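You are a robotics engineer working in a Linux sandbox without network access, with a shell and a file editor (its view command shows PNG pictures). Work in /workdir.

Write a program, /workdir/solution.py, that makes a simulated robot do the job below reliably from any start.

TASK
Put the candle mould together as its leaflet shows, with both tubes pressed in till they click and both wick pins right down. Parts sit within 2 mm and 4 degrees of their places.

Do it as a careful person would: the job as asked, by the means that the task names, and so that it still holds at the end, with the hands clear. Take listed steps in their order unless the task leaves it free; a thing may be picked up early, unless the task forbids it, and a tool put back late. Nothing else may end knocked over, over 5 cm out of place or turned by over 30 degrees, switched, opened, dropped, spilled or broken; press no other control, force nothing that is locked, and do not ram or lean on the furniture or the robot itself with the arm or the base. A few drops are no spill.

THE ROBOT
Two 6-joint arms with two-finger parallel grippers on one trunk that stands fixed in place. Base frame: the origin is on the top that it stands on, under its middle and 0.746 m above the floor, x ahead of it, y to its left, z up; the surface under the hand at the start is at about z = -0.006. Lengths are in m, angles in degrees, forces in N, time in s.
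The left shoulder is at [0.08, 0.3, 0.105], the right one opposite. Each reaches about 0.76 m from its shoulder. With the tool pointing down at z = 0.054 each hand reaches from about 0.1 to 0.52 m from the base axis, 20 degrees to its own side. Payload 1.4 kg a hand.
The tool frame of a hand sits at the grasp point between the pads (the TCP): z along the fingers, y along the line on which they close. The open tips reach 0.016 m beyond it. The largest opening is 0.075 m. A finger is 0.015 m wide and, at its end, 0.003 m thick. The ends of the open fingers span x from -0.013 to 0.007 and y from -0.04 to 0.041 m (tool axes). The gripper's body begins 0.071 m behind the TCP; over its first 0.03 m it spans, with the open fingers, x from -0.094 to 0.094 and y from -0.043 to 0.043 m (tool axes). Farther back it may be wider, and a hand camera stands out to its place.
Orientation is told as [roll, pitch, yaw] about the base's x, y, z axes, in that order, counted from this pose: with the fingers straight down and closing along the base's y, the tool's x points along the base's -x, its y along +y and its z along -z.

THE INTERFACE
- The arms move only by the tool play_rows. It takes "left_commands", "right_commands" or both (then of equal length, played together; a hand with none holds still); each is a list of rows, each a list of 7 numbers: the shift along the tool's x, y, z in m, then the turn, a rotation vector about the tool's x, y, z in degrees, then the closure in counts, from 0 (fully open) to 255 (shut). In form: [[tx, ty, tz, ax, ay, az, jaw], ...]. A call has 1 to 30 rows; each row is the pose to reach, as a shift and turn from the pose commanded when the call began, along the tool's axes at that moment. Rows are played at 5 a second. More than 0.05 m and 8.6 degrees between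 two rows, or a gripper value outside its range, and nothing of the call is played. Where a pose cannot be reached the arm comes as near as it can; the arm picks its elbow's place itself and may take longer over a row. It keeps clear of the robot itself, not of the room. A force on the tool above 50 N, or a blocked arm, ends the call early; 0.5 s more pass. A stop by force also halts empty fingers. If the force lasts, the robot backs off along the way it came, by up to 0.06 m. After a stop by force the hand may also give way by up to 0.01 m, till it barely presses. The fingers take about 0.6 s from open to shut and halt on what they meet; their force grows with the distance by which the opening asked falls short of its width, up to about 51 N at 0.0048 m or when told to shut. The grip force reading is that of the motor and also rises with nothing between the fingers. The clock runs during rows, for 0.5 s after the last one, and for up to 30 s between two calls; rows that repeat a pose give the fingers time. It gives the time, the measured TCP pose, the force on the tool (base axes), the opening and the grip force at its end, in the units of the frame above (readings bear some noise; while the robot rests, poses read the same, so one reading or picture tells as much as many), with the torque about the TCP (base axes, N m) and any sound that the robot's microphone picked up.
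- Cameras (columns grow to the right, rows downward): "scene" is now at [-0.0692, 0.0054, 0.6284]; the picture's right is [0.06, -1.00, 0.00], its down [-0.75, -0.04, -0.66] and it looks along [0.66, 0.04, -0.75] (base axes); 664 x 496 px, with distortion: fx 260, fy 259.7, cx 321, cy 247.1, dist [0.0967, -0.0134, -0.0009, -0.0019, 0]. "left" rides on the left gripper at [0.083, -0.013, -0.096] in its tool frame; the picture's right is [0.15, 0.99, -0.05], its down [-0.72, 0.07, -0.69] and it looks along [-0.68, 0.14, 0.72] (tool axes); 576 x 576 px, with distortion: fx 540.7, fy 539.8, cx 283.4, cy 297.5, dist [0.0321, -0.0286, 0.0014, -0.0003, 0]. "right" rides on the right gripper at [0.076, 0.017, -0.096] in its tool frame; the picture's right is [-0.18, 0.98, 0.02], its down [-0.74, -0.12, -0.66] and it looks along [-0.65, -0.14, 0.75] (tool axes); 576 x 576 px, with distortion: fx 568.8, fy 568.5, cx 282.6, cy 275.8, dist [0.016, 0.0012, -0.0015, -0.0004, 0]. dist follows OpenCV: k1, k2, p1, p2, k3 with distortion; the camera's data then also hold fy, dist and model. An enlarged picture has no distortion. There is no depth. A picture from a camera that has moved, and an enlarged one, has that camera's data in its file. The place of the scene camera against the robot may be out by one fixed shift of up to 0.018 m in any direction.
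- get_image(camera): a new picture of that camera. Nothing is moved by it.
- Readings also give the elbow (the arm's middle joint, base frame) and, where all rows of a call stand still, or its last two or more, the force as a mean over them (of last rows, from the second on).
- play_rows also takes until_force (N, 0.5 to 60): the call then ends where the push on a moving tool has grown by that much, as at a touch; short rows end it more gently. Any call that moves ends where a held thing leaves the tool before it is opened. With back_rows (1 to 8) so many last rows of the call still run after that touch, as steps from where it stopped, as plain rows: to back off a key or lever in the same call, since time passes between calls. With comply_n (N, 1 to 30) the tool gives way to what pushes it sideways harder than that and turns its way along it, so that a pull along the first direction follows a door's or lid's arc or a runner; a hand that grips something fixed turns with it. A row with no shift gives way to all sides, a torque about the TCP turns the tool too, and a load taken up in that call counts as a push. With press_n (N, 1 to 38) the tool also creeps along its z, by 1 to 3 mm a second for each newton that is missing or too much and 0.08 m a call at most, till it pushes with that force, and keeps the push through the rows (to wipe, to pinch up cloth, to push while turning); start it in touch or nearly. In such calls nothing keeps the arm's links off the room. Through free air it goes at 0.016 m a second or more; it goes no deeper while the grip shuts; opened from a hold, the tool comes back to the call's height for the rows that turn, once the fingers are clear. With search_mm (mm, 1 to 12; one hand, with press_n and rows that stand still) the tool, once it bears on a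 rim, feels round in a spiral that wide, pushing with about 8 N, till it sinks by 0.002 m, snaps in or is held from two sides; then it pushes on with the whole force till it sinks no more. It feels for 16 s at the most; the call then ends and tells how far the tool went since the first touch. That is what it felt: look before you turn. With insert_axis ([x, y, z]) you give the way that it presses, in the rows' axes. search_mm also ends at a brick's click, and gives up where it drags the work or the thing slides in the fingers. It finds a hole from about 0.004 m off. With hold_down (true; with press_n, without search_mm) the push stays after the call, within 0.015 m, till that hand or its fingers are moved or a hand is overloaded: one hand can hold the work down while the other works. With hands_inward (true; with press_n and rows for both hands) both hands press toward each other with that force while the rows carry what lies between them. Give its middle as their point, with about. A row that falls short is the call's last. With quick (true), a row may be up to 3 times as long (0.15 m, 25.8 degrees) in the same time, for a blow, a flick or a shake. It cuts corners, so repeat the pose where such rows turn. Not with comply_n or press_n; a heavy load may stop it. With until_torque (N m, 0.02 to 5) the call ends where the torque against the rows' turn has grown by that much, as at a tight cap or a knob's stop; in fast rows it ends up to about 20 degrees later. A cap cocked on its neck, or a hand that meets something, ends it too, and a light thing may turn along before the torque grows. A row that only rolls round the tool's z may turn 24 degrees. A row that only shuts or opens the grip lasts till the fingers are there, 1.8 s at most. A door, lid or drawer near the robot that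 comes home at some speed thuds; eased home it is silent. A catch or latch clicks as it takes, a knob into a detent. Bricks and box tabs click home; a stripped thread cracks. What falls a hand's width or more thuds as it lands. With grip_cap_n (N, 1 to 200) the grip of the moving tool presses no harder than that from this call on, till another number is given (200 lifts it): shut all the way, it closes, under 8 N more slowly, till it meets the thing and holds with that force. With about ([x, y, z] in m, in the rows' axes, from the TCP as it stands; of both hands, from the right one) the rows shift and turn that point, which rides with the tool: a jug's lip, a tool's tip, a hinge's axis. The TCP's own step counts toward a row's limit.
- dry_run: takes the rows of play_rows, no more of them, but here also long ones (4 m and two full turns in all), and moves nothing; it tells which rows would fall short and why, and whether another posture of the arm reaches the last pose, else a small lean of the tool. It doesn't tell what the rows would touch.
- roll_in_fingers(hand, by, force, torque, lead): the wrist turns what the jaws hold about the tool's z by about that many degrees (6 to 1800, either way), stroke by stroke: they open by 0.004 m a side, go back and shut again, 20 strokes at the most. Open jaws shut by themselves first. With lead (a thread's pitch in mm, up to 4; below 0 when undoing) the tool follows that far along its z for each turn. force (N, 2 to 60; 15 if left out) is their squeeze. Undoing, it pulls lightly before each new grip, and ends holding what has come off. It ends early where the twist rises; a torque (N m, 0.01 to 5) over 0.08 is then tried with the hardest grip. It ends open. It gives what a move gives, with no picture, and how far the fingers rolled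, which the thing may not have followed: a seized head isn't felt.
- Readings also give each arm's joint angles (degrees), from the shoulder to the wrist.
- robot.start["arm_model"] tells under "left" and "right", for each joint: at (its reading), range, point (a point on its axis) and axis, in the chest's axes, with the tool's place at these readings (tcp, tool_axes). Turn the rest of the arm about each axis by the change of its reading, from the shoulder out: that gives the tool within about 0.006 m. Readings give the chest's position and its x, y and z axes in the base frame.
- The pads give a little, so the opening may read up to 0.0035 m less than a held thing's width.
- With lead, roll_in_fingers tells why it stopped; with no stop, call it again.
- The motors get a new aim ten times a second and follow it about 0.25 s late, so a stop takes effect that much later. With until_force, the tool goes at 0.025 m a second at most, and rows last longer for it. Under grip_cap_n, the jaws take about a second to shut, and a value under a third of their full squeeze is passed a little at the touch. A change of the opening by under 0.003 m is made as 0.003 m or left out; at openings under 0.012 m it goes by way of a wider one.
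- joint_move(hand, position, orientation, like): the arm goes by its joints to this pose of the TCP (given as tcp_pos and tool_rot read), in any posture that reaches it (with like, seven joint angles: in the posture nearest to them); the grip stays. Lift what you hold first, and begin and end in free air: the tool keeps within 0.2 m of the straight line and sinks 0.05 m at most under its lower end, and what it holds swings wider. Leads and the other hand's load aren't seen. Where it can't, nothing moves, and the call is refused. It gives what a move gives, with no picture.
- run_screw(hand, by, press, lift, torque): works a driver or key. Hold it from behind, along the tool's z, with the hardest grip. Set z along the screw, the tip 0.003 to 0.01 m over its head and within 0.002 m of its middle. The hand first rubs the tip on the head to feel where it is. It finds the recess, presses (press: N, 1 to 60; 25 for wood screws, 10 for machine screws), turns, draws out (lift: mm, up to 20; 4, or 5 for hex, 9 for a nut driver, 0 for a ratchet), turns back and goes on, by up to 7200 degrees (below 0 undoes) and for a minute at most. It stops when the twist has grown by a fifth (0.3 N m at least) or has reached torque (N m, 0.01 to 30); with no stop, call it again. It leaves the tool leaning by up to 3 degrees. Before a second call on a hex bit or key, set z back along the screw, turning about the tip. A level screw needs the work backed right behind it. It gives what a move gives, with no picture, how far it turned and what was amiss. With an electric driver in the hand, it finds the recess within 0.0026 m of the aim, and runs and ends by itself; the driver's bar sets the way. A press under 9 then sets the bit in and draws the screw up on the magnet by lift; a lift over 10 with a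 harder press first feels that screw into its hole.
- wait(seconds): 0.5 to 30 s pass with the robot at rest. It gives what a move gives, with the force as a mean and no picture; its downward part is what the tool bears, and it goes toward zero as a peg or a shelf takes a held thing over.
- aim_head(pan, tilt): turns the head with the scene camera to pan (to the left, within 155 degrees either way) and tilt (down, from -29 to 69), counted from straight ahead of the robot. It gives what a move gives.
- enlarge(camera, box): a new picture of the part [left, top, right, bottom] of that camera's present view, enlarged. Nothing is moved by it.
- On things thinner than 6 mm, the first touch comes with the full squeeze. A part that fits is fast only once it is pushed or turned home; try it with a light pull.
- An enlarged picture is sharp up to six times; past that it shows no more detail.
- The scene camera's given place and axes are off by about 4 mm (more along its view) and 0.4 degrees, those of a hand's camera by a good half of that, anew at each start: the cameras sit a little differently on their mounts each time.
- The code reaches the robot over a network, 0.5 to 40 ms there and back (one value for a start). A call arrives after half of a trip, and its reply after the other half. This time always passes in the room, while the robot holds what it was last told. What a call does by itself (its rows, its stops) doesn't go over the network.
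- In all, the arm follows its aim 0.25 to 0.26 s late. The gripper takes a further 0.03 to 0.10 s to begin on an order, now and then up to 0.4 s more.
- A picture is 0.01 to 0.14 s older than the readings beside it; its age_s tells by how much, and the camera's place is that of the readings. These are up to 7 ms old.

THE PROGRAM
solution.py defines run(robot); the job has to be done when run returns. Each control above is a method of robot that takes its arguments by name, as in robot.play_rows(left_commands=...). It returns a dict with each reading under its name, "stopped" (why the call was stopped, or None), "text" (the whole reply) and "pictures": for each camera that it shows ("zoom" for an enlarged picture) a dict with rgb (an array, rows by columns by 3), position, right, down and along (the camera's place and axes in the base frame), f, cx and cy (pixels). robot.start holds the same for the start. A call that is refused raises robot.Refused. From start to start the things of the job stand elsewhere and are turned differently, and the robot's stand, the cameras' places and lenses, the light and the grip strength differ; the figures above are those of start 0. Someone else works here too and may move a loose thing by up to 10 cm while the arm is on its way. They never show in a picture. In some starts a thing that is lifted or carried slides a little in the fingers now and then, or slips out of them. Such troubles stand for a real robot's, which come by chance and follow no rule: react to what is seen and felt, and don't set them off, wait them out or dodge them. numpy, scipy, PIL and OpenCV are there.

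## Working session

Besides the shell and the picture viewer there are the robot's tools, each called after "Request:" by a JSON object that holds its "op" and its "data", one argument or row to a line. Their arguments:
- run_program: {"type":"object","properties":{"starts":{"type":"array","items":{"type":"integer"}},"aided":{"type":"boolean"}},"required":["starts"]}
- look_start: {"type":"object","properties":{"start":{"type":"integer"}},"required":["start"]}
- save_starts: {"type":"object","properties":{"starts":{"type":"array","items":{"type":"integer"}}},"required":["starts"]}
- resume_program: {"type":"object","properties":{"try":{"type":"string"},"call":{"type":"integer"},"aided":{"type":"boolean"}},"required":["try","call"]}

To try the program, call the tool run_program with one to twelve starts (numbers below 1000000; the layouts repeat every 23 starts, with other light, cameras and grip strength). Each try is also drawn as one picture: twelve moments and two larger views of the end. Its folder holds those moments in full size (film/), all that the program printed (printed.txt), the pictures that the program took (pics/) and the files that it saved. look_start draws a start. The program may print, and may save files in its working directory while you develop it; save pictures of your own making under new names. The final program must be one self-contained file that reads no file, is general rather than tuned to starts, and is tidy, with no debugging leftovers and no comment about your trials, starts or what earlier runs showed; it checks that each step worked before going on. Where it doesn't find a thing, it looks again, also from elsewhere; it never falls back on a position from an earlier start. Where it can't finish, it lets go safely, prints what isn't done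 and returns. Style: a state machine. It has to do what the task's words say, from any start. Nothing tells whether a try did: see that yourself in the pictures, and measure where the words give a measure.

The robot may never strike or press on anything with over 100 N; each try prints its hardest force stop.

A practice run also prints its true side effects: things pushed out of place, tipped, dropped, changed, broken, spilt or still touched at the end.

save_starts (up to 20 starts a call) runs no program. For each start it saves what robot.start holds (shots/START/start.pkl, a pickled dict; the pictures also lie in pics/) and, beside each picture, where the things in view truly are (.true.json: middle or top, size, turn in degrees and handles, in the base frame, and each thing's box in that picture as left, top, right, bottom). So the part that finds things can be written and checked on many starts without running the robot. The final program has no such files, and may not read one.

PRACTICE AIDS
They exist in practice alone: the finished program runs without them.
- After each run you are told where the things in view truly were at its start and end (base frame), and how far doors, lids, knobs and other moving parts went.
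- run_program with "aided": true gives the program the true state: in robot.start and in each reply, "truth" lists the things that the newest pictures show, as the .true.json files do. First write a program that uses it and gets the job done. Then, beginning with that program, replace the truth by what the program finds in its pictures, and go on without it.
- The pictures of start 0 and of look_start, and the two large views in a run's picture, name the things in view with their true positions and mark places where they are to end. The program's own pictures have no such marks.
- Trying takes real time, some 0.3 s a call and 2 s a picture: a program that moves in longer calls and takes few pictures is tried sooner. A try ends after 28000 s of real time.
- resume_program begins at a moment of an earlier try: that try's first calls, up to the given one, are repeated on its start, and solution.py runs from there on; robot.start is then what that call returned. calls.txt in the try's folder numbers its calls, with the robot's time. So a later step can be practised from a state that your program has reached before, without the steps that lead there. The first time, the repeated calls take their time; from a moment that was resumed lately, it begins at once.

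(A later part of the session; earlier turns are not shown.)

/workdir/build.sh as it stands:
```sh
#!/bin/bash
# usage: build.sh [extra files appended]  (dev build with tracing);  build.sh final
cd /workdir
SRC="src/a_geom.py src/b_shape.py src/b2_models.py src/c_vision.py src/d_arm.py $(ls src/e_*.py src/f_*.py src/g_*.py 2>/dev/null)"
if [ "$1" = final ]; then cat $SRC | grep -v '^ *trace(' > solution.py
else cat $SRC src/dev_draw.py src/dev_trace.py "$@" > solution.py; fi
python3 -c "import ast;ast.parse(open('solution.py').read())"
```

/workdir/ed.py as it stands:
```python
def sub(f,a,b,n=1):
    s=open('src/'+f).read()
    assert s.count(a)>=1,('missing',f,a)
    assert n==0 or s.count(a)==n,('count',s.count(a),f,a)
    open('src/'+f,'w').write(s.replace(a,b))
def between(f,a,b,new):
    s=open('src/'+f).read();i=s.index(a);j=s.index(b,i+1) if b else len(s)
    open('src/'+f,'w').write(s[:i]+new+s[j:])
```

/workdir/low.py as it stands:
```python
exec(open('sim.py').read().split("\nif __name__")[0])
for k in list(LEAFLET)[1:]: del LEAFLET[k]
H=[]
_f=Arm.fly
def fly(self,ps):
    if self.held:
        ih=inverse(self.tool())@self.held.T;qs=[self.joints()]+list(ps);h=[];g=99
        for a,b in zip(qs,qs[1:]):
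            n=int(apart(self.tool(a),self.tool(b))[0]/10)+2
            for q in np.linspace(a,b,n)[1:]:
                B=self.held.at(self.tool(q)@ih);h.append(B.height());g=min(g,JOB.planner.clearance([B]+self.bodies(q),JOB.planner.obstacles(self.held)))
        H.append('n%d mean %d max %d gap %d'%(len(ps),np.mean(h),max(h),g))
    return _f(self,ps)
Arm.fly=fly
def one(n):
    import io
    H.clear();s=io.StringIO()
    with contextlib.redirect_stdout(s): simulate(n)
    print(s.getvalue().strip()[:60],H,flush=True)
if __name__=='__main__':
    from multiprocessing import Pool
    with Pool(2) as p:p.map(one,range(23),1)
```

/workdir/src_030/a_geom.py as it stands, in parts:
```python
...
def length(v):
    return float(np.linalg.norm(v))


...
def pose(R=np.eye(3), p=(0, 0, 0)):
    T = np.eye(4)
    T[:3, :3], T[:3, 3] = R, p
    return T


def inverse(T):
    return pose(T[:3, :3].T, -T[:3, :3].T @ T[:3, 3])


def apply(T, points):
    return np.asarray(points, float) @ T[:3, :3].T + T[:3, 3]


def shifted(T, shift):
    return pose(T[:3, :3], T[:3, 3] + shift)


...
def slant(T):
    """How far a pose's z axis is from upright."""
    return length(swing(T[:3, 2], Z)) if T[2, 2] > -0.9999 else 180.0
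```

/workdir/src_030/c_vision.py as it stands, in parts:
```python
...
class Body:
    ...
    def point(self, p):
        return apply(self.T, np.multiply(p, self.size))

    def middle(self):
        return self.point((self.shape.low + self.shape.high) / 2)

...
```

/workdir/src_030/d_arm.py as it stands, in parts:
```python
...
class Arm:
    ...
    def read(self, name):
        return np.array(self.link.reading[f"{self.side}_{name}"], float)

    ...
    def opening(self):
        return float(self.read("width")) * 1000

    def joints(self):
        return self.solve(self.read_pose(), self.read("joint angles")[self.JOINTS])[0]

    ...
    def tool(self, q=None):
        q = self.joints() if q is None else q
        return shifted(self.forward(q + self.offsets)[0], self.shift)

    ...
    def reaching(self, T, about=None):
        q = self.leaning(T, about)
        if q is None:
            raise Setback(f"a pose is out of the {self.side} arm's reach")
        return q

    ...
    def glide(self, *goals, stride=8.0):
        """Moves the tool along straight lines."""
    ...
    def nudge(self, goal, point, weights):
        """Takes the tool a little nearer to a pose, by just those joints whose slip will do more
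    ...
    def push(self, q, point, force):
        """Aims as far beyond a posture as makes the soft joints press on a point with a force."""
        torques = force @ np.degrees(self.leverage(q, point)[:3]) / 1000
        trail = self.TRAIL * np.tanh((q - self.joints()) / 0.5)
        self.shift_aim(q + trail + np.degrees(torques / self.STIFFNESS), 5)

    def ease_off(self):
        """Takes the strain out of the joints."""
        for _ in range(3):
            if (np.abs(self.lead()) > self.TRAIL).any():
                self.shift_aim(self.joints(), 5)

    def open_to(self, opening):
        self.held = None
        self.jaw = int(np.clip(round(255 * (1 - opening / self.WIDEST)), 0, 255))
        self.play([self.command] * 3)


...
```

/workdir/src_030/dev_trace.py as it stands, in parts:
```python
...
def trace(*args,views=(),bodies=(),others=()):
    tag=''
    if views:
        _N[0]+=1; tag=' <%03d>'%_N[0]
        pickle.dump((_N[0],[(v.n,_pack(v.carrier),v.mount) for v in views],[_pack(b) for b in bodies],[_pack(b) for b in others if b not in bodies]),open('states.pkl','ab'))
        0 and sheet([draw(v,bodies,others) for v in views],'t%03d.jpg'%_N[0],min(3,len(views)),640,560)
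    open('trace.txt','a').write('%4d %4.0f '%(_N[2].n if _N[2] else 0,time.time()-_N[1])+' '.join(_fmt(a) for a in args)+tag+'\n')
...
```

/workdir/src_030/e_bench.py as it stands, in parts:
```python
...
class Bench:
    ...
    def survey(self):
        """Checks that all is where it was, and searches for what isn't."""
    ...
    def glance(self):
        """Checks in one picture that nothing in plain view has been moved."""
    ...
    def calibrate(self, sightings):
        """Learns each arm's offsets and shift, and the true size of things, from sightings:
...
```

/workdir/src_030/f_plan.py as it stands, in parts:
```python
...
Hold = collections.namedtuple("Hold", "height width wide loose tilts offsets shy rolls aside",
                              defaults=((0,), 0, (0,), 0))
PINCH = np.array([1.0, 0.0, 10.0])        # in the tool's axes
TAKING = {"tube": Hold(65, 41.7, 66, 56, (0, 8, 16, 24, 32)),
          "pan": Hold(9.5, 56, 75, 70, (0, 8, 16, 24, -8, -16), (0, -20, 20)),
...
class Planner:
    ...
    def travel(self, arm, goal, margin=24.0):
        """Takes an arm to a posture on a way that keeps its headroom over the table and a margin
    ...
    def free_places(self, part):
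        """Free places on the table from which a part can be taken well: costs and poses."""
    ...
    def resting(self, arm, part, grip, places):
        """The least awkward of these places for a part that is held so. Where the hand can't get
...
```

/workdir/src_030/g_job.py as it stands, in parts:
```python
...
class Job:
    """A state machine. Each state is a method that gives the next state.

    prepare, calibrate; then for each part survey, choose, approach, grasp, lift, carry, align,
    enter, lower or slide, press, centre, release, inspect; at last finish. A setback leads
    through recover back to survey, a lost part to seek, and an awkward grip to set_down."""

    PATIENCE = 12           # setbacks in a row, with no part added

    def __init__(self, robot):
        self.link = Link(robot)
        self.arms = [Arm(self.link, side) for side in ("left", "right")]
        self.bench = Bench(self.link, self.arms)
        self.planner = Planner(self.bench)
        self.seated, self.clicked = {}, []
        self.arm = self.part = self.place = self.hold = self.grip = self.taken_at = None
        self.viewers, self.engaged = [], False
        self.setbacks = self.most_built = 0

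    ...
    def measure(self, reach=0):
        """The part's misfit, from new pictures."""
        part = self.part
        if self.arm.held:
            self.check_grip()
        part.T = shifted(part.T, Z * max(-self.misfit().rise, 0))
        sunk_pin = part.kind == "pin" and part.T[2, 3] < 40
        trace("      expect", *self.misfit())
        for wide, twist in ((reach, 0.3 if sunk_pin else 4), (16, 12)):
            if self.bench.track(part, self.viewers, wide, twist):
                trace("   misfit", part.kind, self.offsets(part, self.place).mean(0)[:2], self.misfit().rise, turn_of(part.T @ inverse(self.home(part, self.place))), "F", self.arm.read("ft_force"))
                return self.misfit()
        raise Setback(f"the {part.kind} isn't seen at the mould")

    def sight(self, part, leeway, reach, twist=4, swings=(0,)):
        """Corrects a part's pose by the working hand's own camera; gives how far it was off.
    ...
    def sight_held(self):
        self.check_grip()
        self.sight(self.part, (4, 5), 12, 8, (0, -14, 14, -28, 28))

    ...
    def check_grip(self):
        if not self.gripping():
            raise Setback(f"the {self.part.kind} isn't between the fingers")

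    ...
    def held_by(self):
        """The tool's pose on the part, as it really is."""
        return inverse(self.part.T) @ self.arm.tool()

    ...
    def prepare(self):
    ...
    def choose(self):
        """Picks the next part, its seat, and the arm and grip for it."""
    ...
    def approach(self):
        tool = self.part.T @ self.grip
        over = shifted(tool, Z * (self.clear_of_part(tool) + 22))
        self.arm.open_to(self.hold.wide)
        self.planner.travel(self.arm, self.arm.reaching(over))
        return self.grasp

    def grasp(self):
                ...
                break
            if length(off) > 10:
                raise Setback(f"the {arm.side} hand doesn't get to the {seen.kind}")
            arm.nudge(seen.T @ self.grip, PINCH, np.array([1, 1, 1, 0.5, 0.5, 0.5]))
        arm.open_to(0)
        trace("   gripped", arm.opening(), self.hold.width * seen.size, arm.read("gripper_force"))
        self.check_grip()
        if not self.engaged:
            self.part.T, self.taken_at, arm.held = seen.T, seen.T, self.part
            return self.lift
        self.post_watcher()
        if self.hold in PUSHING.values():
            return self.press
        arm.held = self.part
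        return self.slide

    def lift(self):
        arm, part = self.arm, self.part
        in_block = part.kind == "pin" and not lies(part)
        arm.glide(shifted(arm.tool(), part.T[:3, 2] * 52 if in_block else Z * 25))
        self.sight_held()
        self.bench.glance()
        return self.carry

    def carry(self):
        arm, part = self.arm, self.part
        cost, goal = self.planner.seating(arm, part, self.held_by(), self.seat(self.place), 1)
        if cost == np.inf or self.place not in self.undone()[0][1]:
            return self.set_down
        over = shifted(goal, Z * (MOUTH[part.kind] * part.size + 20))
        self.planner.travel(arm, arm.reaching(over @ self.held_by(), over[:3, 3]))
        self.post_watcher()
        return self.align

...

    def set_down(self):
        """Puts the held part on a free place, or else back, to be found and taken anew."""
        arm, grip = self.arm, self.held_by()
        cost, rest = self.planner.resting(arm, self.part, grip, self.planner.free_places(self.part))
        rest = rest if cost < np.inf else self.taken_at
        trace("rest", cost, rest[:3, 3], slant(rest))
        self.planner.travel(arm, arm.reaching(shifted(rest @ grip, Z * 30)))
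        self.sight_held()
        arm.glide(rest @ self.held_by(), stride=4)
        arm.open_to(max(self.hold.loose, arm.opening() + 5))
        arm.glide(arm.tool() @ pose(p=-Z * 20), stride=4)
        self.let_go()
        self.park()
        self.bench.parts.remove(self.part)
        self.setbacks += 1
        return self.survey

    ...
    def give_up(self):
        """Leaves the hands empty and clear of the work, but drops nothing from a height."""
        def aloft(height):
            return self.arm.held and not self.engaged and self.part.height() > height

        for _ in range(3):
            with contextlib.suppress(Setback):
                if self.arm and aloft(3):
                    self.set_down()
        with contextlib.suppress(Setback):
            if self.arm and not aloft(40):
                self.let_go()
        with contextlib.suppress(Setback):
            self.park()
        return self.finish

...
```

Request:
{"op": "run_program", "data": {
  "starts": [0]
}}

```text
start 0: the program ran to its end; ended at 217 s after 179 calls; force stops 0; side effects: none; picture: runs/031_start0/film.png
truly, at the start (base frame, m): candle mould foot middle [0.3, 0.073, 0.007], turned -85.0 degrees; copper pouring pan middle [0.413, 0.263, 0.005], turned -92.0 degrees; wooden wick bridge middle [0.364, -0.043, 0.003], turned 6.0 degrees; wick pin middle [0.387, 0.099, 0.056], turned -62.0 degrees; wick pin middle [0.409, 0.062, 0.056], turned -62.0 degrees; tin mould tube middle [0.295, 0.278, 0.032], turned -72.0 degrees; tin mould tube middle [0.196, 0.169, 0.032], turned -89.0 degrees; small wheel middle [0.397, -0.266, 0.034], turned -83.0 degrees; blue steel anchor middle [0.488, -0.253, 0.031], turned -83.0 degrees; peg board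 middle [0.378, -0.217, 0.01], turned -83.0 degrees; minute wheel middle [0.385, -0.166, 0.034], turned -83.0 degrees; great wheel middle [0.287, -0.228, 0.034], turned -83.0 degrees; clock back plate middle [0.384, -0.431, 0.058], turned -83.0 degrees; escape wheel middle [0.477, -0.157, 0.034], turned -83.0 degrees; candle mould leaflet middle [0.575, 0.206, 0.117], turned -79.0 degrees; wick pin block middle [0.399, 0.081, 0.013], turned 28.0 degrees
truly, at the end (base frame, m): candle mould foot middle [0.3, 0.073, 0.007], turned -85.0 degrees; copper pouring pan middle [0.413, 0.263, 0.005], turned -92.0 degrees; wooden wick bridge middle [0.364, -0.043, 0.003], turned 6.0 degrees; wick pin middle [0.387, 0.099, 0.056], turned -62.0 degrees; wick pin middle [0.409, 0.062, 0.056], turned -62.0 degrees; tin mould tube middle [0.297, 0.28, 0.032], turned -74.0 degrees; tin mould tube middle [0.196, 0.169, 0.032], turned -89.0 degrees; wick pin block middle [0.399, 0.081, 0.013], turned 28.0 degrees; candle mould leaflet middle [0.575, 0.206, 0.117], turned -79.0 degrees; clock back plate middle [0.384, -0.431, 0.058], turned -83.0 degrees; small wheel middle [0.397, -0.266, 0.034], turned -83.0 degrees; great wheel middle [0.287, -0.228, 0.034], turned -83.0 degrees; clock dial middle [0.48, -0.603, 0.0], turned -70.0 degrees; peg board middle [0.378, -0.217, 0.01], turned -83.0 degrees; blue steel anchor middle [0.488, -0.253, 0.031], turned -83.0 degrees; minute wheel middle [0.385, -0.166, 0.034], turned -83.0 degrees
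size 0.9382148124350227 tilt 8.00000000123589
0 0 collar in tool [-1.3  0.1  2.9] opening 37.4 collar 39.1 body 33.8 51.1 slant 0.7
0 6 collar in tool [-1.6  0.  -3.8] opening 36.7 collar 39.1 body 33.8 50.5 slant 1.1
0 12 collar in tool [-1.8  0.  -9. ] opening 36.4 collar 39.1 body 33.8 50.9 slant 1.0
0 18 collar in tool [ -2.3  -0.  -14.7] opening 35.6 collar 39.1 body 33.8 50.8 slant 0.6
0 24 collar in tool [ -3.5  -0.  -21. ] opening 34.9 collar 39.1 body 33.8 51.2 slant 0.6
0 30 collar in tool [ -4.1  -0.  -28.3] opening 33.8 collar 39.1 body 33.8 51.0 slant 0.6
0 38 collar in tool [ -5.7  -0.  -35.1] opening 33.1 collar 39.1 body 33.8 50.8 slant 0.6
8 0 collar in tool [-8.2  0.1  3.3] opening 37.1 collar 39.1 body 33.8 51.0 slant 0.3
8 6 collar in tool [-8.9  0.1 -3.7] opening 36.7 collar 39.1 body 33.8 50.5 slant 0.3
8 12 collar in tool [-9.9  0.  -9. ] opening 36.4 collar 39.1 body 33.8 50.9 slant 0.6
8 18 collar in tool [-10.    0.  -15.8] opening 35.3 collar 39.1 body 33.8 51.3 slant 0.4
8 24 collar in tool [-10.6  -0.  -20.7] opening 34.9 collar 39.1 body 33.8 51.1 slant 0.7
8 30 collar in tool [-11.9  -0.  -27.7] opening 33.8 collar 39.1 body 33.8 50.8 slant 0.6
8 38 collar in tool [-13.7   0.  -34. ] opening 33.1 collar 39.1 body 33.8 50.9 slant 0.8
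16 12 collar in tool [-18.1   0.1  -9.3] opening 36.0 collar 39.1 body 33.8 51.0 slant 0.8
16 18 collar in tool [-19.1   0.  -15.5] opening 35.6 collar 39.1 body 33.8 50.8 slant 0.6
16 24 collar in tool [-19.9   0.  -21.4] opening 34.6 collar 39.1 body 33.8 51.4 slant 0.6
16 30 collar in tool [-20.7   0.  -27.7] opening 33.8 collar 39.1 body 33.8 51.4 slant 0.7
16 38 collar in tool [-22.2   0.1 -35.1] opening 32.8 collar 39.1 body 33.8 51.4 slant 0.6
```

```bash
cd /workdir && cat > x_depth.py <<'EOF'


def run(robot):
    job=Job(robot)
    job.prepare(); job.calibrate(); job.survey(); job.choose(); job.approach()
    arm=job.arm; seen=job.part
    lee=(4,(0.5,0.5,3))
    job.sight(seen,lee,10)
    g0=job.grip
    print('size',seen.size,'tilt',180-slant(g0))
    for dx,dz in ((0,0),(8,12),(10,22),(10,32),(2,32)):
            job.grip=shifted(g0,-Z*dz)@pose(p=X*dx)
            arm.glide(seen.T@job.grip,stride=6)
            for _ in range(3):
                job.sight(seen,lee,5)
                off=(seen.T@job.grip-arm.tool())[:3,3]
                if length(off)<1.5: break
                arm.nudge(seen.T@job.grip,PINCH,np.array([1,1,1,.5,.5,.5]))
            arm.open_to(0); arm.open_to(0)
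            job.sight(seen,(4,3),5)
            c=apply(inverse(arm.tool()),seen.point((0,0,72.5)))
            print(dx,dz,'collar in tool',c.round(1),'opening %.1f'%arm.opening(),'collar %.1f body %.1f'%(41.7*seen.size,36*seen.size),arm.read('gripper_force'))
            q=arm.joints(); z0=arm.tool()[2,3]; o=[]
            for f in range(12,41,4):
                arm.push(q,seen.middle(),-Z*f)
                o.append('%d:%.0f/%.1f'%(f,arm.read('ft_force')[2],z0-arm.tool()[2,3]))
                if z0-arm.tool()[2,3]>6: break
            print('   ',*o,'opening %.1f'%arm.opening())
            arm.ease_off()
            arm.open_to(60)
    arm.glide(shifted(arm.tool(),Z*80))
EOF
./build.sh x_depth.py
```

```text
(no output)
```

Request:
{"op": "run_program", "data": {
  "starts": [0,5,6]
}}

```text
start 0: the program ran to its end; ended at 215 s after 142 calls; force stops 0; side effects: none; picture: runs/032_start0/film.png
truly, at the start (base frame, m): candle mould foot middle [0.3, 0.073, 0.007], turned -85.0 degrees; copper pouring pan middle [0.413, 0.263, 0.005], turned -92.0 degrees; wooden wick bridge middle [0.364, -0.043, 0.003], turned 6.0 degrees; wick pin middle [0.387, 0.099, 0.056], turned -62.0 degrees; wick pin middle [0.409, 0.062, 0.056], turned -62.0 degrees; tin mould tube middle [0.295, 0.278, 0.032], turned -72.0 degrees; tin mould tube middle [0.196, 0.169, 0.032], turned -89.0 degrees; small wheel middle [0.397, -0.266, 0.034], turned -83.0 degrees; blue steel anchor middle [0.488, -0.253, 0.031], turned -83.0 degrees; peg board middle [0.378, -0.217, 0.01], turned -83.0 degrees; minute wheel middle [0.385, -0.166, 0.034], turned -83.0 degrees; great wheel middle [0.287, -0.228, 0.034], turned -83.0 degrees; clock back plate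 middle [0.384, -0.431, 0.058], turned -83.0 degrees; escape wheel middle [0.477, -0.157, 0.034], turned -83.0 degrees; candle mould leaflet middle [0.575, 0.206, 0.117], turned -79.0 degrees; wick pin block middle [0.399, 0.081, 0.013], turned 28.0 degrees
truly, at the end (base frame, m): candle mould foot middle [0.3, 0.073, 0.007], turned -85.0 degrees; copper pouring pan middle [0.413, 0.263, 0.005], turned -92.0 degrees; wooden wick bridge middle [0.364, -0.043, 0.003], turned 6.0 degrees; wick pin middle [0.387, 0.099, 0.056], turned -62.0 degrees; wick pin middle [0.409, 0.062, 0.056], turned -62.0 degrees; tin mould tube middle [0.296, 0.279, 0.032], turned -74.0 degrees; tin mould tube middle [0.196, 0.169, 0.032], turned -89.0 degrees; wick pin block middle [0.399, 0.081, 0.013], turned 28.0 degrees; candle mould leaflet middle [0.575, 0.206, 0.117], turned -79.0 degrees; clock back plate middle [0.384, -0.431, 0.058], turned -83.0 degrees; small wheel middle [0.397, -0.266, 0.034], turned -83.0 degrees; great wheel middle [0.287, -0.228, 0.034], turned -83.0 degrees; clock dial middle [0.48, -0.603, 0.0], turned -70.0 degrees; peg board middle [0.378, -0.217, 0.01], turned -83.0 degrees; blue steel anchor middle [0.488, -0.253, 0.031], turned -83.0 degrees; minute wheel middle [0.385, -0.166, 0.034], turned -83.0 degrees
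size 0.93921196968499 tilt 8.00000000123589
0 0 collar in tool [-0.5  0.1  3. ] opening 37.4 collar 39.2 body 33.8 50.6
    12:12/0.6 16:15/0.8 20:18/0.9 24:22/1.6 28:25/3.7 32:27/4.7 36:30/4.8 40:34/4.9 opening 37.4
8 12 collar in tool [-9.5  0.1 -8.2] opening 36.4 collar 39.2 body 33.8 50.7
    12:11/0.5 16:16/0.9 20:19/1.1 24:20/1.4 28:25/4.1 32:26/4.6 36:31/4.8 40:33/4.9 opening 36.4
10 22 collar in tool [-13.7   0.  -19.3] opening 35.3 collar 39.2 body 33.8 50.7
    12:12/0.4 16:17/0.5 20:18/0.7 24:24/1.5 28:24/4.0 32:27/4.2 36:31/4.6 40:33/4.8 opening 34.9
10 32 collar in tool [-15.4   0.  -29.9] opening 33.8 collar 39.2 body 33.8 51.1
    12:10/0.4 16:15/0.6 20:19/0.8 24:22/1.1 28:26/4.0 32:27/4.6 36:31/4.7 40:34/5.0 opening 33.8
2 32 collar in tool [ -5.4  -0.  -28.1] opening 33.8 collar 39.2 body 33.8 51.1
    12:11/0.5 16:14/0.7 20:20/0.9 24:23/1.2 28:24/3.2 32:26/4.9 36:31/5.1 40:33/5.2 opening 33.8

start 5: the program ran to its end; ended at 220 s after 139 calls; force stops 0; side effects: none; picture: runs/032_start5/film.png
truly, at the start (base frame, m): candle mould foot middle [0.27, 0.039, 0.012], turned -115.0 degrees; copper pouring pan middle [0.475, 0.189, 0.01], turned -83.0 degrees; wooden wick bridge middle [0.222, -0.083, 0.008], turned -10.0 degrees; wick pin middle [0.429, 0.037, 0.063], turned -77.0 degrees; wick pin middle [0.44, -0.006, 0.063], turned -77.0 degrees; tin mould tube middle [0.263, 0.172, 0.038], turned -51.0 degrees; tin mould tube middle [0.376, 0.195, 0.038], turned -116.0 degrees; blue steel anchor middle [0.411, -0.336, 0.034], turned -96.0 degrees; escape wheel middle [0.42, -0.251, 0.034], turned -96.0 degrees; small wheel middle [0.33, -0.329, 0.034], turned -96.0 degrees; minute wheel middle [0.339, -0.241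, 0.034], turned -96.0 degrees; peg board middle [0.324, -0.284, 0.013], turned -96.0 degrees; great wheel middle [0.244, -0.276, 0.034], turned -96.0 degrees; clock back plate middle [0.26, -0.5, 0.059], turned -79.0 degrees; clockwork leaflet middle [0.565, -0.515, 0.13], turned -96.0 degrees; wick pin block middle [0.435, 0.016, 0.018], turned 13.0 degrees
truly, at the end (base frame, m): candle mould foot middle [0.27, 0.039, 0.012], turned -115.0 degrees; copper pouring pan middle [0.475, 0.189, 0.01], turned -83.0 degrees; wooden wick bridge middle [0.222, -0.083, 0.008], turned -10.0 degrees; wick pin middle [0.429, 0.037, 0.063], turned -77.0 degrees; wick pin middle [0.44, -0.006, 0.063], turned -77.0 degrees; tin mould tube middle [0.263, 0.172, 0.038], turned -51.0 degrees; tin mould tube middle [0.375, 0.195, 0.038], turned -121.0 degrees; wick pin block middle [0.435, 0.016, 0.018], turned 13.0 degrees; clock back plate middle [0.26, -0.5, 0.059], turned -79.0 degrees; small wheel middle [0.33, -0.329, 0.034], turned -96.0 degrees; great wheel middle [0.244, -0.276, 0.034], turned -96.0 degrees; blue steel anchor middle [0.411, -0.336, 0.034], turned -96.0 degrees; peg board middle [0.324, -0.284, 0.013], turned -96.0 degrees; candle mould leaflet middle [0.616, -0.026, 0.13], turned -96.0 degrees; minute wheel middle [0.339, -0.241, 0.034], turned -96.0 degrees; clock dial middle [0.332, -0.658, 0.004], turned -107.0 degrees
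size 0.9688057392182833 tilt 8.000000001235861
0 0 collar in tool [-0.6  0.   1.3] opening 38.6 collar 40.4 body 34.9 53.1
    12:13/0.3 16:16/0.6 20:20/0.9 24:23/1.5 28:26/5.0 32:27/5.8 36:32/6.0 opening 38.2
8 12 collar in tool [-10.5   0.   -9.9] opening 37.4 collar 40.4 body 34.9 53.4
    12:10/0.5 16:15/0.7 20:19/1.0 24:22/2.0 28:23/5.1 32:24/10.2 opening 36.7
10 22 collar in tool [-12.9  -0.  -20.3] opening 35.9 collar 40.4 body 34.9 53.2
    12:10/0.5 16:15/0.6 20:19/0.9 24:24/1.8 28:27/3.5 32:27/5.4 36:32/5.5 40:24/20.6 opening 34.3
10 32 collar in tool [-14.3   0.1 -29.1] opening 34.7 collar 40.4 body 34.9 52.9
    12:11/0.3 16:15/0.4 20:21/0.7 24:23/1.7 28:26/4.6 32:28/5.3 36:31/5.5 40:37/5.7 opening 34.7
2 32 collar in tool [ -5.9   0.1 -29.4] opening 34.7 collar 40.4 body 34.9 53.0
    12:11/0.3 16:17/0.5 20:19/0.6 24:23/0.8 28:27/2.7 32:28/5.6 36:29/14.7 opening 33.5

start 6: the program ran to its end; ended at 209 s after 136 calls; force stops 0; side effects: none; picture: runs/032_start6/film.png
truly, at the start (base frame, m): candle mould foot middle [0.258, 0.09, 0.012], turned -94.0 degrees; copper pouring pan middle [0.376, 0.187, 0.01], turned -101.0 degrees; wooden wick bridge middle [0.256, -0.073, 0.008], turned 17.0 degrees; wick pin middle [0.386, 0.043, 0.061], turned -75.0 degrees; wick pin middle [0.399, 0.002, 0.061], turned -75.0 degrees; tin mould tube middle [0.232, 0.198, 0.038], turned -92.0 degrees; tin mould tube middle [0.393, 0.31, 0.038], turned -62.0 degrees; blue steel anchor middle [0.393, -0.287, 0.035], turned -98.0 degrees; small wheel middle [0.313, -0.278, 0.035], turned -98.0 degrees; escape wheel middle [0.405, -0.202, 0.035], turned -98.0 degrees; minute wheel middle [0.325, -0.19, 0.035], turned -98.0 degrees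; peg board middle [0.308, -0.232, 0.014], turned -98.0 degrees; great wheel middle [0.228, -0.222, 0.035], turned -98.0 degrees; clockwork leaflet middle [0.557, -0.441, 0.131], turned -92.0 degrees; clock back plate middle [0.288, -0.447, 0.057], turned -82.0 degrees; candle mould leaflet middle [0.568, 0.145, 0.131], turned -92.0 degrees
truly, at the end (base frame, m): candle mould foot middle [0.174, 0.098, 0.012], turned -98.0 degrees; copper pouring pan middle [0.376, 0.187, 0.01], turned -101.0 degrees; wooden wick bridge middle [0.256, -0.073, 0.008], turned 17.0 degrees; wick pin middle [0.386, 0.043, 0.061], turned -75.0 degrees; wick pin middle [0.399, 0.002, 0.061], turned -75.0 degrees; tin mould tube middle [0.233, 0.198, 0.038], turned -94.0 degrees; tin mould tube middle [0.393, 0.31, 0.038], turned -62.0 degrees; wick pin block middle [0.394, 0.023, 0.018], turned 15.0 degrees; clock back plate middle [0.288, -0.447, 0.057], turned -82.0 degrees; small wheel middle [0.313, -0.278, 0.035], turned -98.0 degrees; clock dial middle [0.334, -0.608, 0.005], turned -114.0 degrees; candle mould leaflet middle [0.568, 0.145, 0.131], turned -92.0 degrees; blue steel anchor middle [0.393, -0.287, 0.035], turned -98.0 degrees; great wheel middle [0.228, -0.222, 0.035], turned -98.0 degrees; peg board middle [0.308, -0.232, 0.014], turned -98.0 degrees; clockwork leaflet middle [0.557, -0.441, 0.131], turned -92.0 degrees
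size 0.9350157583097866 tilt 0.0
0 0 collar in tool [1.6 0.  3.2] opening 36.5 collar 39.0 body 33.7 52.4
    12:11/0.6 16:16/0.8 20:18/1.0 24:20/1.8 28:24/2.9 32:26/3.8 36:27/5.5 40:32/6.4 opening 36.5
8 12 collar in tool [-7.1  0.  -8.3] opening 35.9 collar 39.0 body 33.7 51.6
    12:11/0.4 16:15/0.6 20:17/1.1 24:17/5.3 28:20/5.4 32:15/14.1 opening 34.0
10 22 collar in tool [ -9.7   0.  -18.9] opening 34.6 collar 39.0 body 33.7 51.3
    12:10/0.4 16:15/0.5 20:18/0.7 24:18/4.0 28:20/4.1 32:25/4.7 36:19/15.8 opening 32.4
10 32 collar in tool [ -9.6   0.  -29.1] opening 33.2 collar 39.0 body 33.7 52.1
    12:12/0.6 16:14/0.7 20:19/1.5 24:24/1.7 28:24/2.2 32:27/4.3 36:22/12.1 opening 32.4
2 32 collar in tool [ -0.8   0.  -28.6] opening 33.2 collar 39.0 body 33.7 52.2
    12:10/0.6 16:15/0.8 20:18/0.9 24:22/1.1 28:25/1.7 32:27/3.4 36:30/4.6 40:33/4.8 opening 33.2
```

```bash
cd /workdir && python3 - <<'EOF'
from ed import *
sub('f_plan.py','Hold(65, 41.7, 66, 56, (0, 8, 16, 24, 32))','Hold(34, 41.7, 62, 53, (14, 7, 21, 28))')
EOF
cat dev.py | head -30; time OMP_NUM_THREADS=1 ALL=1 python3 - <<'EOF'
s=open('low.py').read().replace("[:60]","[:110]")
exec(s)
EOF
```

```text
# offline helpers: load(run, tag) -> views, bodies, others ; python3 dev.py RUN tag [tag...] draws v/a.jpg
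import glob,json,sys,pickle,time,os
for f in['a_geom','b_shape','b2_models','c_vision','d_arm']+[os.path.basename(g)[:-3] for g in sorted(glob.glob('src/[efg]_*.py'))]+['dev_draw']: exec(compile(open(f'src/{f}.py').read(),f'src/{f}.py','exec'))
np.set_printoptions(precision=2,suppress=True,linewidth=200,legacy='1.25')
def trace(*a,**k): print(*a)
def folder(run): return sorted(glob.glob(f'runs/*{run}'))[-1]
def picture(run,n):
    f=sorted(glob.glob(folder(run)+'/pics/*.png'),key=lambda f:int(f.split('/')[-1].split('_')[0]))[n+2][:-3]+'json';p=json.load(open(f));p['rgb']=cv2.imread(f[:-4]+'png')[...,::-1];return p
def unpack(k,T,size,key):
    return Body(k,T,SHAPES.get(k) or(cached_hand(*key) if key else {'wrist':WRIST,'forearm':FOREARM,'pedestal':PEDESTAL}.get(k) or leaflet_shape(400)),size)
def states(run):
    f=open(folder(run)+'/states.pkl','rb');S={}
    try:
        while 1: s=pickle.load(f);S[s[0]]=s[1:]
    except EOFError: return S
def load(run,tag):
    V,B,O=states(run)[tag];B=[unpack(*b) for b in B]
    return [View(picture(run,n),unpack(*T),m) for n,T,m in V],B,B+[unpack(*b) for b in O]
if __name__=='__main__':
    ims=[]
    for t in sys.argv[2:]:
        V,B,O=load(sys.argv[1],int(t.rstrip('fp')));ims+=[draw(v,B[-1:] if t[-1]=='p' else B,O,text=t,crop=t[-1]!='f') for v in V]
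    sheet(ims,'v/a.jpg',min(3,len(ims)),520,460)
1 0  ok 14s 489  tuL c2.6 t7 tuL c3.3 t7 ['n5 mean 51 max 54 gap 21', 'n3 mean 121 max 156 gap 21']
0 0  ok 18s 447  tuL c2.7 t7 tuL c3.6 t7 ['n5 mean 51 max 55 gap 20', 'n3 mean 50 max 55 gap 18']
2 0  ok 15s 460  tuL c2.7 t7 tuL c3.0 t7 ['n3 mean 98 max 117 gap 21', 'n3 mean 100 max 122 gap 21']
3 0  ok 16s 466  tuL c2.6 t7 tuL c3.6 t7 ['n3 mean 52 max 55 gap 20', 'n1 mean 42 max 47 gap 20']
4 0  ok 18s 455  tuL c2.6 t7 tuL c3.1 t14 ['n3 mean 51 max 53 gap 21', 'n3 mean 102 max 132 gap 21']
5 0  ok 19s 491  tuL c2.7 t7 tuR c2.9 t14 ['n3 mean 49 max 50 gap 20', 'n3 mean 48 max 51 gap 20']
6 0  ok 16s 467  tuL c2.6 t7 tuL c3.6 t7 ['n3 mean 49 max 50 gap 20', 'n3 mean 95 max 120 gap 19']
7 0  ok 14s 479  tuL c2.8 t14 tuL c3.7 t14 ['n1 mean 46 max 53 gap 20', 'n5 mean 50 max 54 gap 20']
8 0  ok 13s 445  tuL c2.8 t7 tuL c3.3 t7 ['n3 mean 102 max 120 gap 21', 'n3 mean 50 max 52 gap 21']
9 0  ok 12s 441  tuL c2.6 t7 tuL c3.5 t14 ['n3 mean 51 max 53 gap 21', 'n3 mean 49 max 51 gap 21']
10 0  ok 12s 464  tuL c2.7 t7 tuL c3.0 t7 ['n3 mean 50 max 52 gap 21', 'n3 mean 122 max 163 gap 21']
11 0  ok 13s 459  tuL c2.7 t7 tuL c3.0 t7 ['n3 mean 94 max 117 gap 21', 'n3 mean 122 max 161 gap 21']
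12 0  ok 17s 474  tuL c2.7 t7 tuR c2.8 t7 ['n3 mean 51 max 55 gap 20', 'n3 mean 48 max 50 gap 19']
13 0  ok 12s 457  tuL c2.8 t7 tuL c3.5 t7 ['n3 mean 70 max 81 gap 21', 'n3 mean 96 max 120 gap 21']
14 0  ok 14s 462  tuL c2.7 t7 tuL c2.9 t7 ['n3 mean 48 max 50 gap 20', 'n3 mean 98 max 121 gap 19']
15 0  ok 14s 457  tuL c2.6 t7 tuL c3.2 t7 ['n3 mean 48 max 50 gap 20', 'n3 mean 92 max 119 gap 19']
17 0  ok 12s 448  tuL c2.6 t7 tuL c3.0 t7 ['n3 mean 78 max 88 gap 20', 'n3 mean 48 max 52 gap 19']
16 0  ok 14s 469  tuL c2.8 t7 tuL c3.5 t14 ['n3 mean 53 max 57 gap 20', 'n3 mean 52 max 55 gap 21']
18 0  ok 12s 442  tuL c3.0 t7 tuL c3.1 t7 ['n3 mean 48 max 51 gap 20', 'n3 mean 50 max 54 gap 19']
19 0  ok 13s 443  tuL c2.7 t7 tuL c3.2 t7 ['n3 mean 50 max 52 gap 21', 'n3 mean 51 max 54 gap 21']
20 0  ok 15s 479  tuL c2.6 t7 tuR c2.9 t14 ['n3 mean 50 max 54 gap 20', 'n3 mean 45 max 49 gap 18']
21 0  ok 14s 492  tuL c2.7 t7 tuL c3.8 t14 ['n5 mean 50 max 52 gap 20', 'n3 mean 51 max 55 gap 20']
22 0  ok 11s 453  tuL c2.6 t7 tuL c2.8 t7 ['n3 mean 50 max 51 gap 21', 'n3 mean 102 max 129 gap 20']
real	2m55.786s
user	5m38.247s
sys	0m0.119s
```

```bash
cd /workdir && python3 - <<'EOF'
from ed import *
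sub('f_plan.py','Hold(34, 41.7, 62, 53, (14, 7, 21, 28))','Hold(34, 41.7, 62, 53, (10, 17, 24, 31))')
sub('g_job.py','''        self.check_grip()
        self.sight(self.part, (4, 5), 12, 8, (0, -14, 14, -28, 28))
''','''        self.check_grip()
        return self.sight(self.part, (4, 5), 12, 8, (0, -14, 14, -28, 28))
''')
sub('g_job.py','''    def lift(self):
        arm, part = self.arm, self.part
''','''    def lift(self):
        """Lifts the part a little. If it slides in the fingers, it is put back and taken anew."""
        arm, part = self.arm, self.part
''')
sub('g_job.py','''        self.sight_held()
        self.bench.glance()
''','''        if self.sight_held() > 6 and not in_block:
            return self.set_down
        self.bench.glance()
''')
sub('g_job.py','''            return self.set_down
        over = shifted(goal''','''            return self.make_room
        over = shifted(goal''')
between('g_job.py','    def set_down(self):','        arm.open_to(max(self.hold.loose, arm.opening() + 5))','''    def divert(self):
        """Brings the held part over a free place, or else back to where it came from."""
        arm, grip = self.arm, self.held_by()
        cost, rest = self.planner.resting(arm, self.part, grip, self.planner.free_places(self.part))
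        self.rest = rest if cost < np.inf else self.rest
        trace("rest", cost, self.rest[:3, 3], slant(self.rest))
        self.planner.travel(arm, arm.reaching(shifted(self.rest @ grip, Z * 30)))
        self.sight_held()
        return self.set_down

    def set_down(self):
        """Puts the held part on the table under it, to be found and taken anew."""
        arm = self.arm
        arm.glide(self.rest @ self.held_by(), stride=4)
''')
sub('g_job.py','self.make_room','self.divert')
sub('g_job.py','self.grip = self.taken_at = None','self.grip = self.rest = None')
sub('g_job.py','self.part.T, self.taken_at, arm.held','self.part.T, self.rest, arm.held')
sub('g_job.py','''                    self.set_down()
''','''                    self.divert()
                    self.set_down()
''')
sub('g_job.py','''    through recover back to survey, a lost part to seek, and an awkward grip to set_down."""''','''    through recover back to survey, a lost part to seek, and a poor grip to divert and set_down."""''')
EOF
grep -n -A22 "def divert" src/g_job.py; ./build.sh
```

```text
478:    def divert(self):
479-        """Brings the held part over a free place, or else back to where it came from."""
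480-        arm, grip = self.arm, self.held_by()
481-        cost, rest = self.planner.resting(arm, self.part, grip, self.planner.free_places(self.part))
482-        self.rest = rest if cost < np.inf else self.rest
483-        trace("rest", cost, self.rest[:3, 3], slant(self.rest))
484-        self.planner.travel(arm, arm.reaching(shifted(self.rest @ grip, Z * 30)))
485-        self.sight_held()
486-        return self.set_down
487-
488-    def set_down(self):
489-        """Puts the held part on the table under it, to be found and taken anew."""
490-        arm = self.arm
491-        arm.glide(self.rest @ self.held_by(), stride=4)
492-        arm.open_to(max(self.hold.loose, arm.opening() + 5))
493-        arm.glide(arm.tool() @ pose(p=-Z * 20), stride=4)
494-        self.let_go()
495-        self.park()
496-        self.bench.parts.remove(self.part)
497-        self.setbacks += 1
498-        return self.survey
499-
500-    def recover(self):
```

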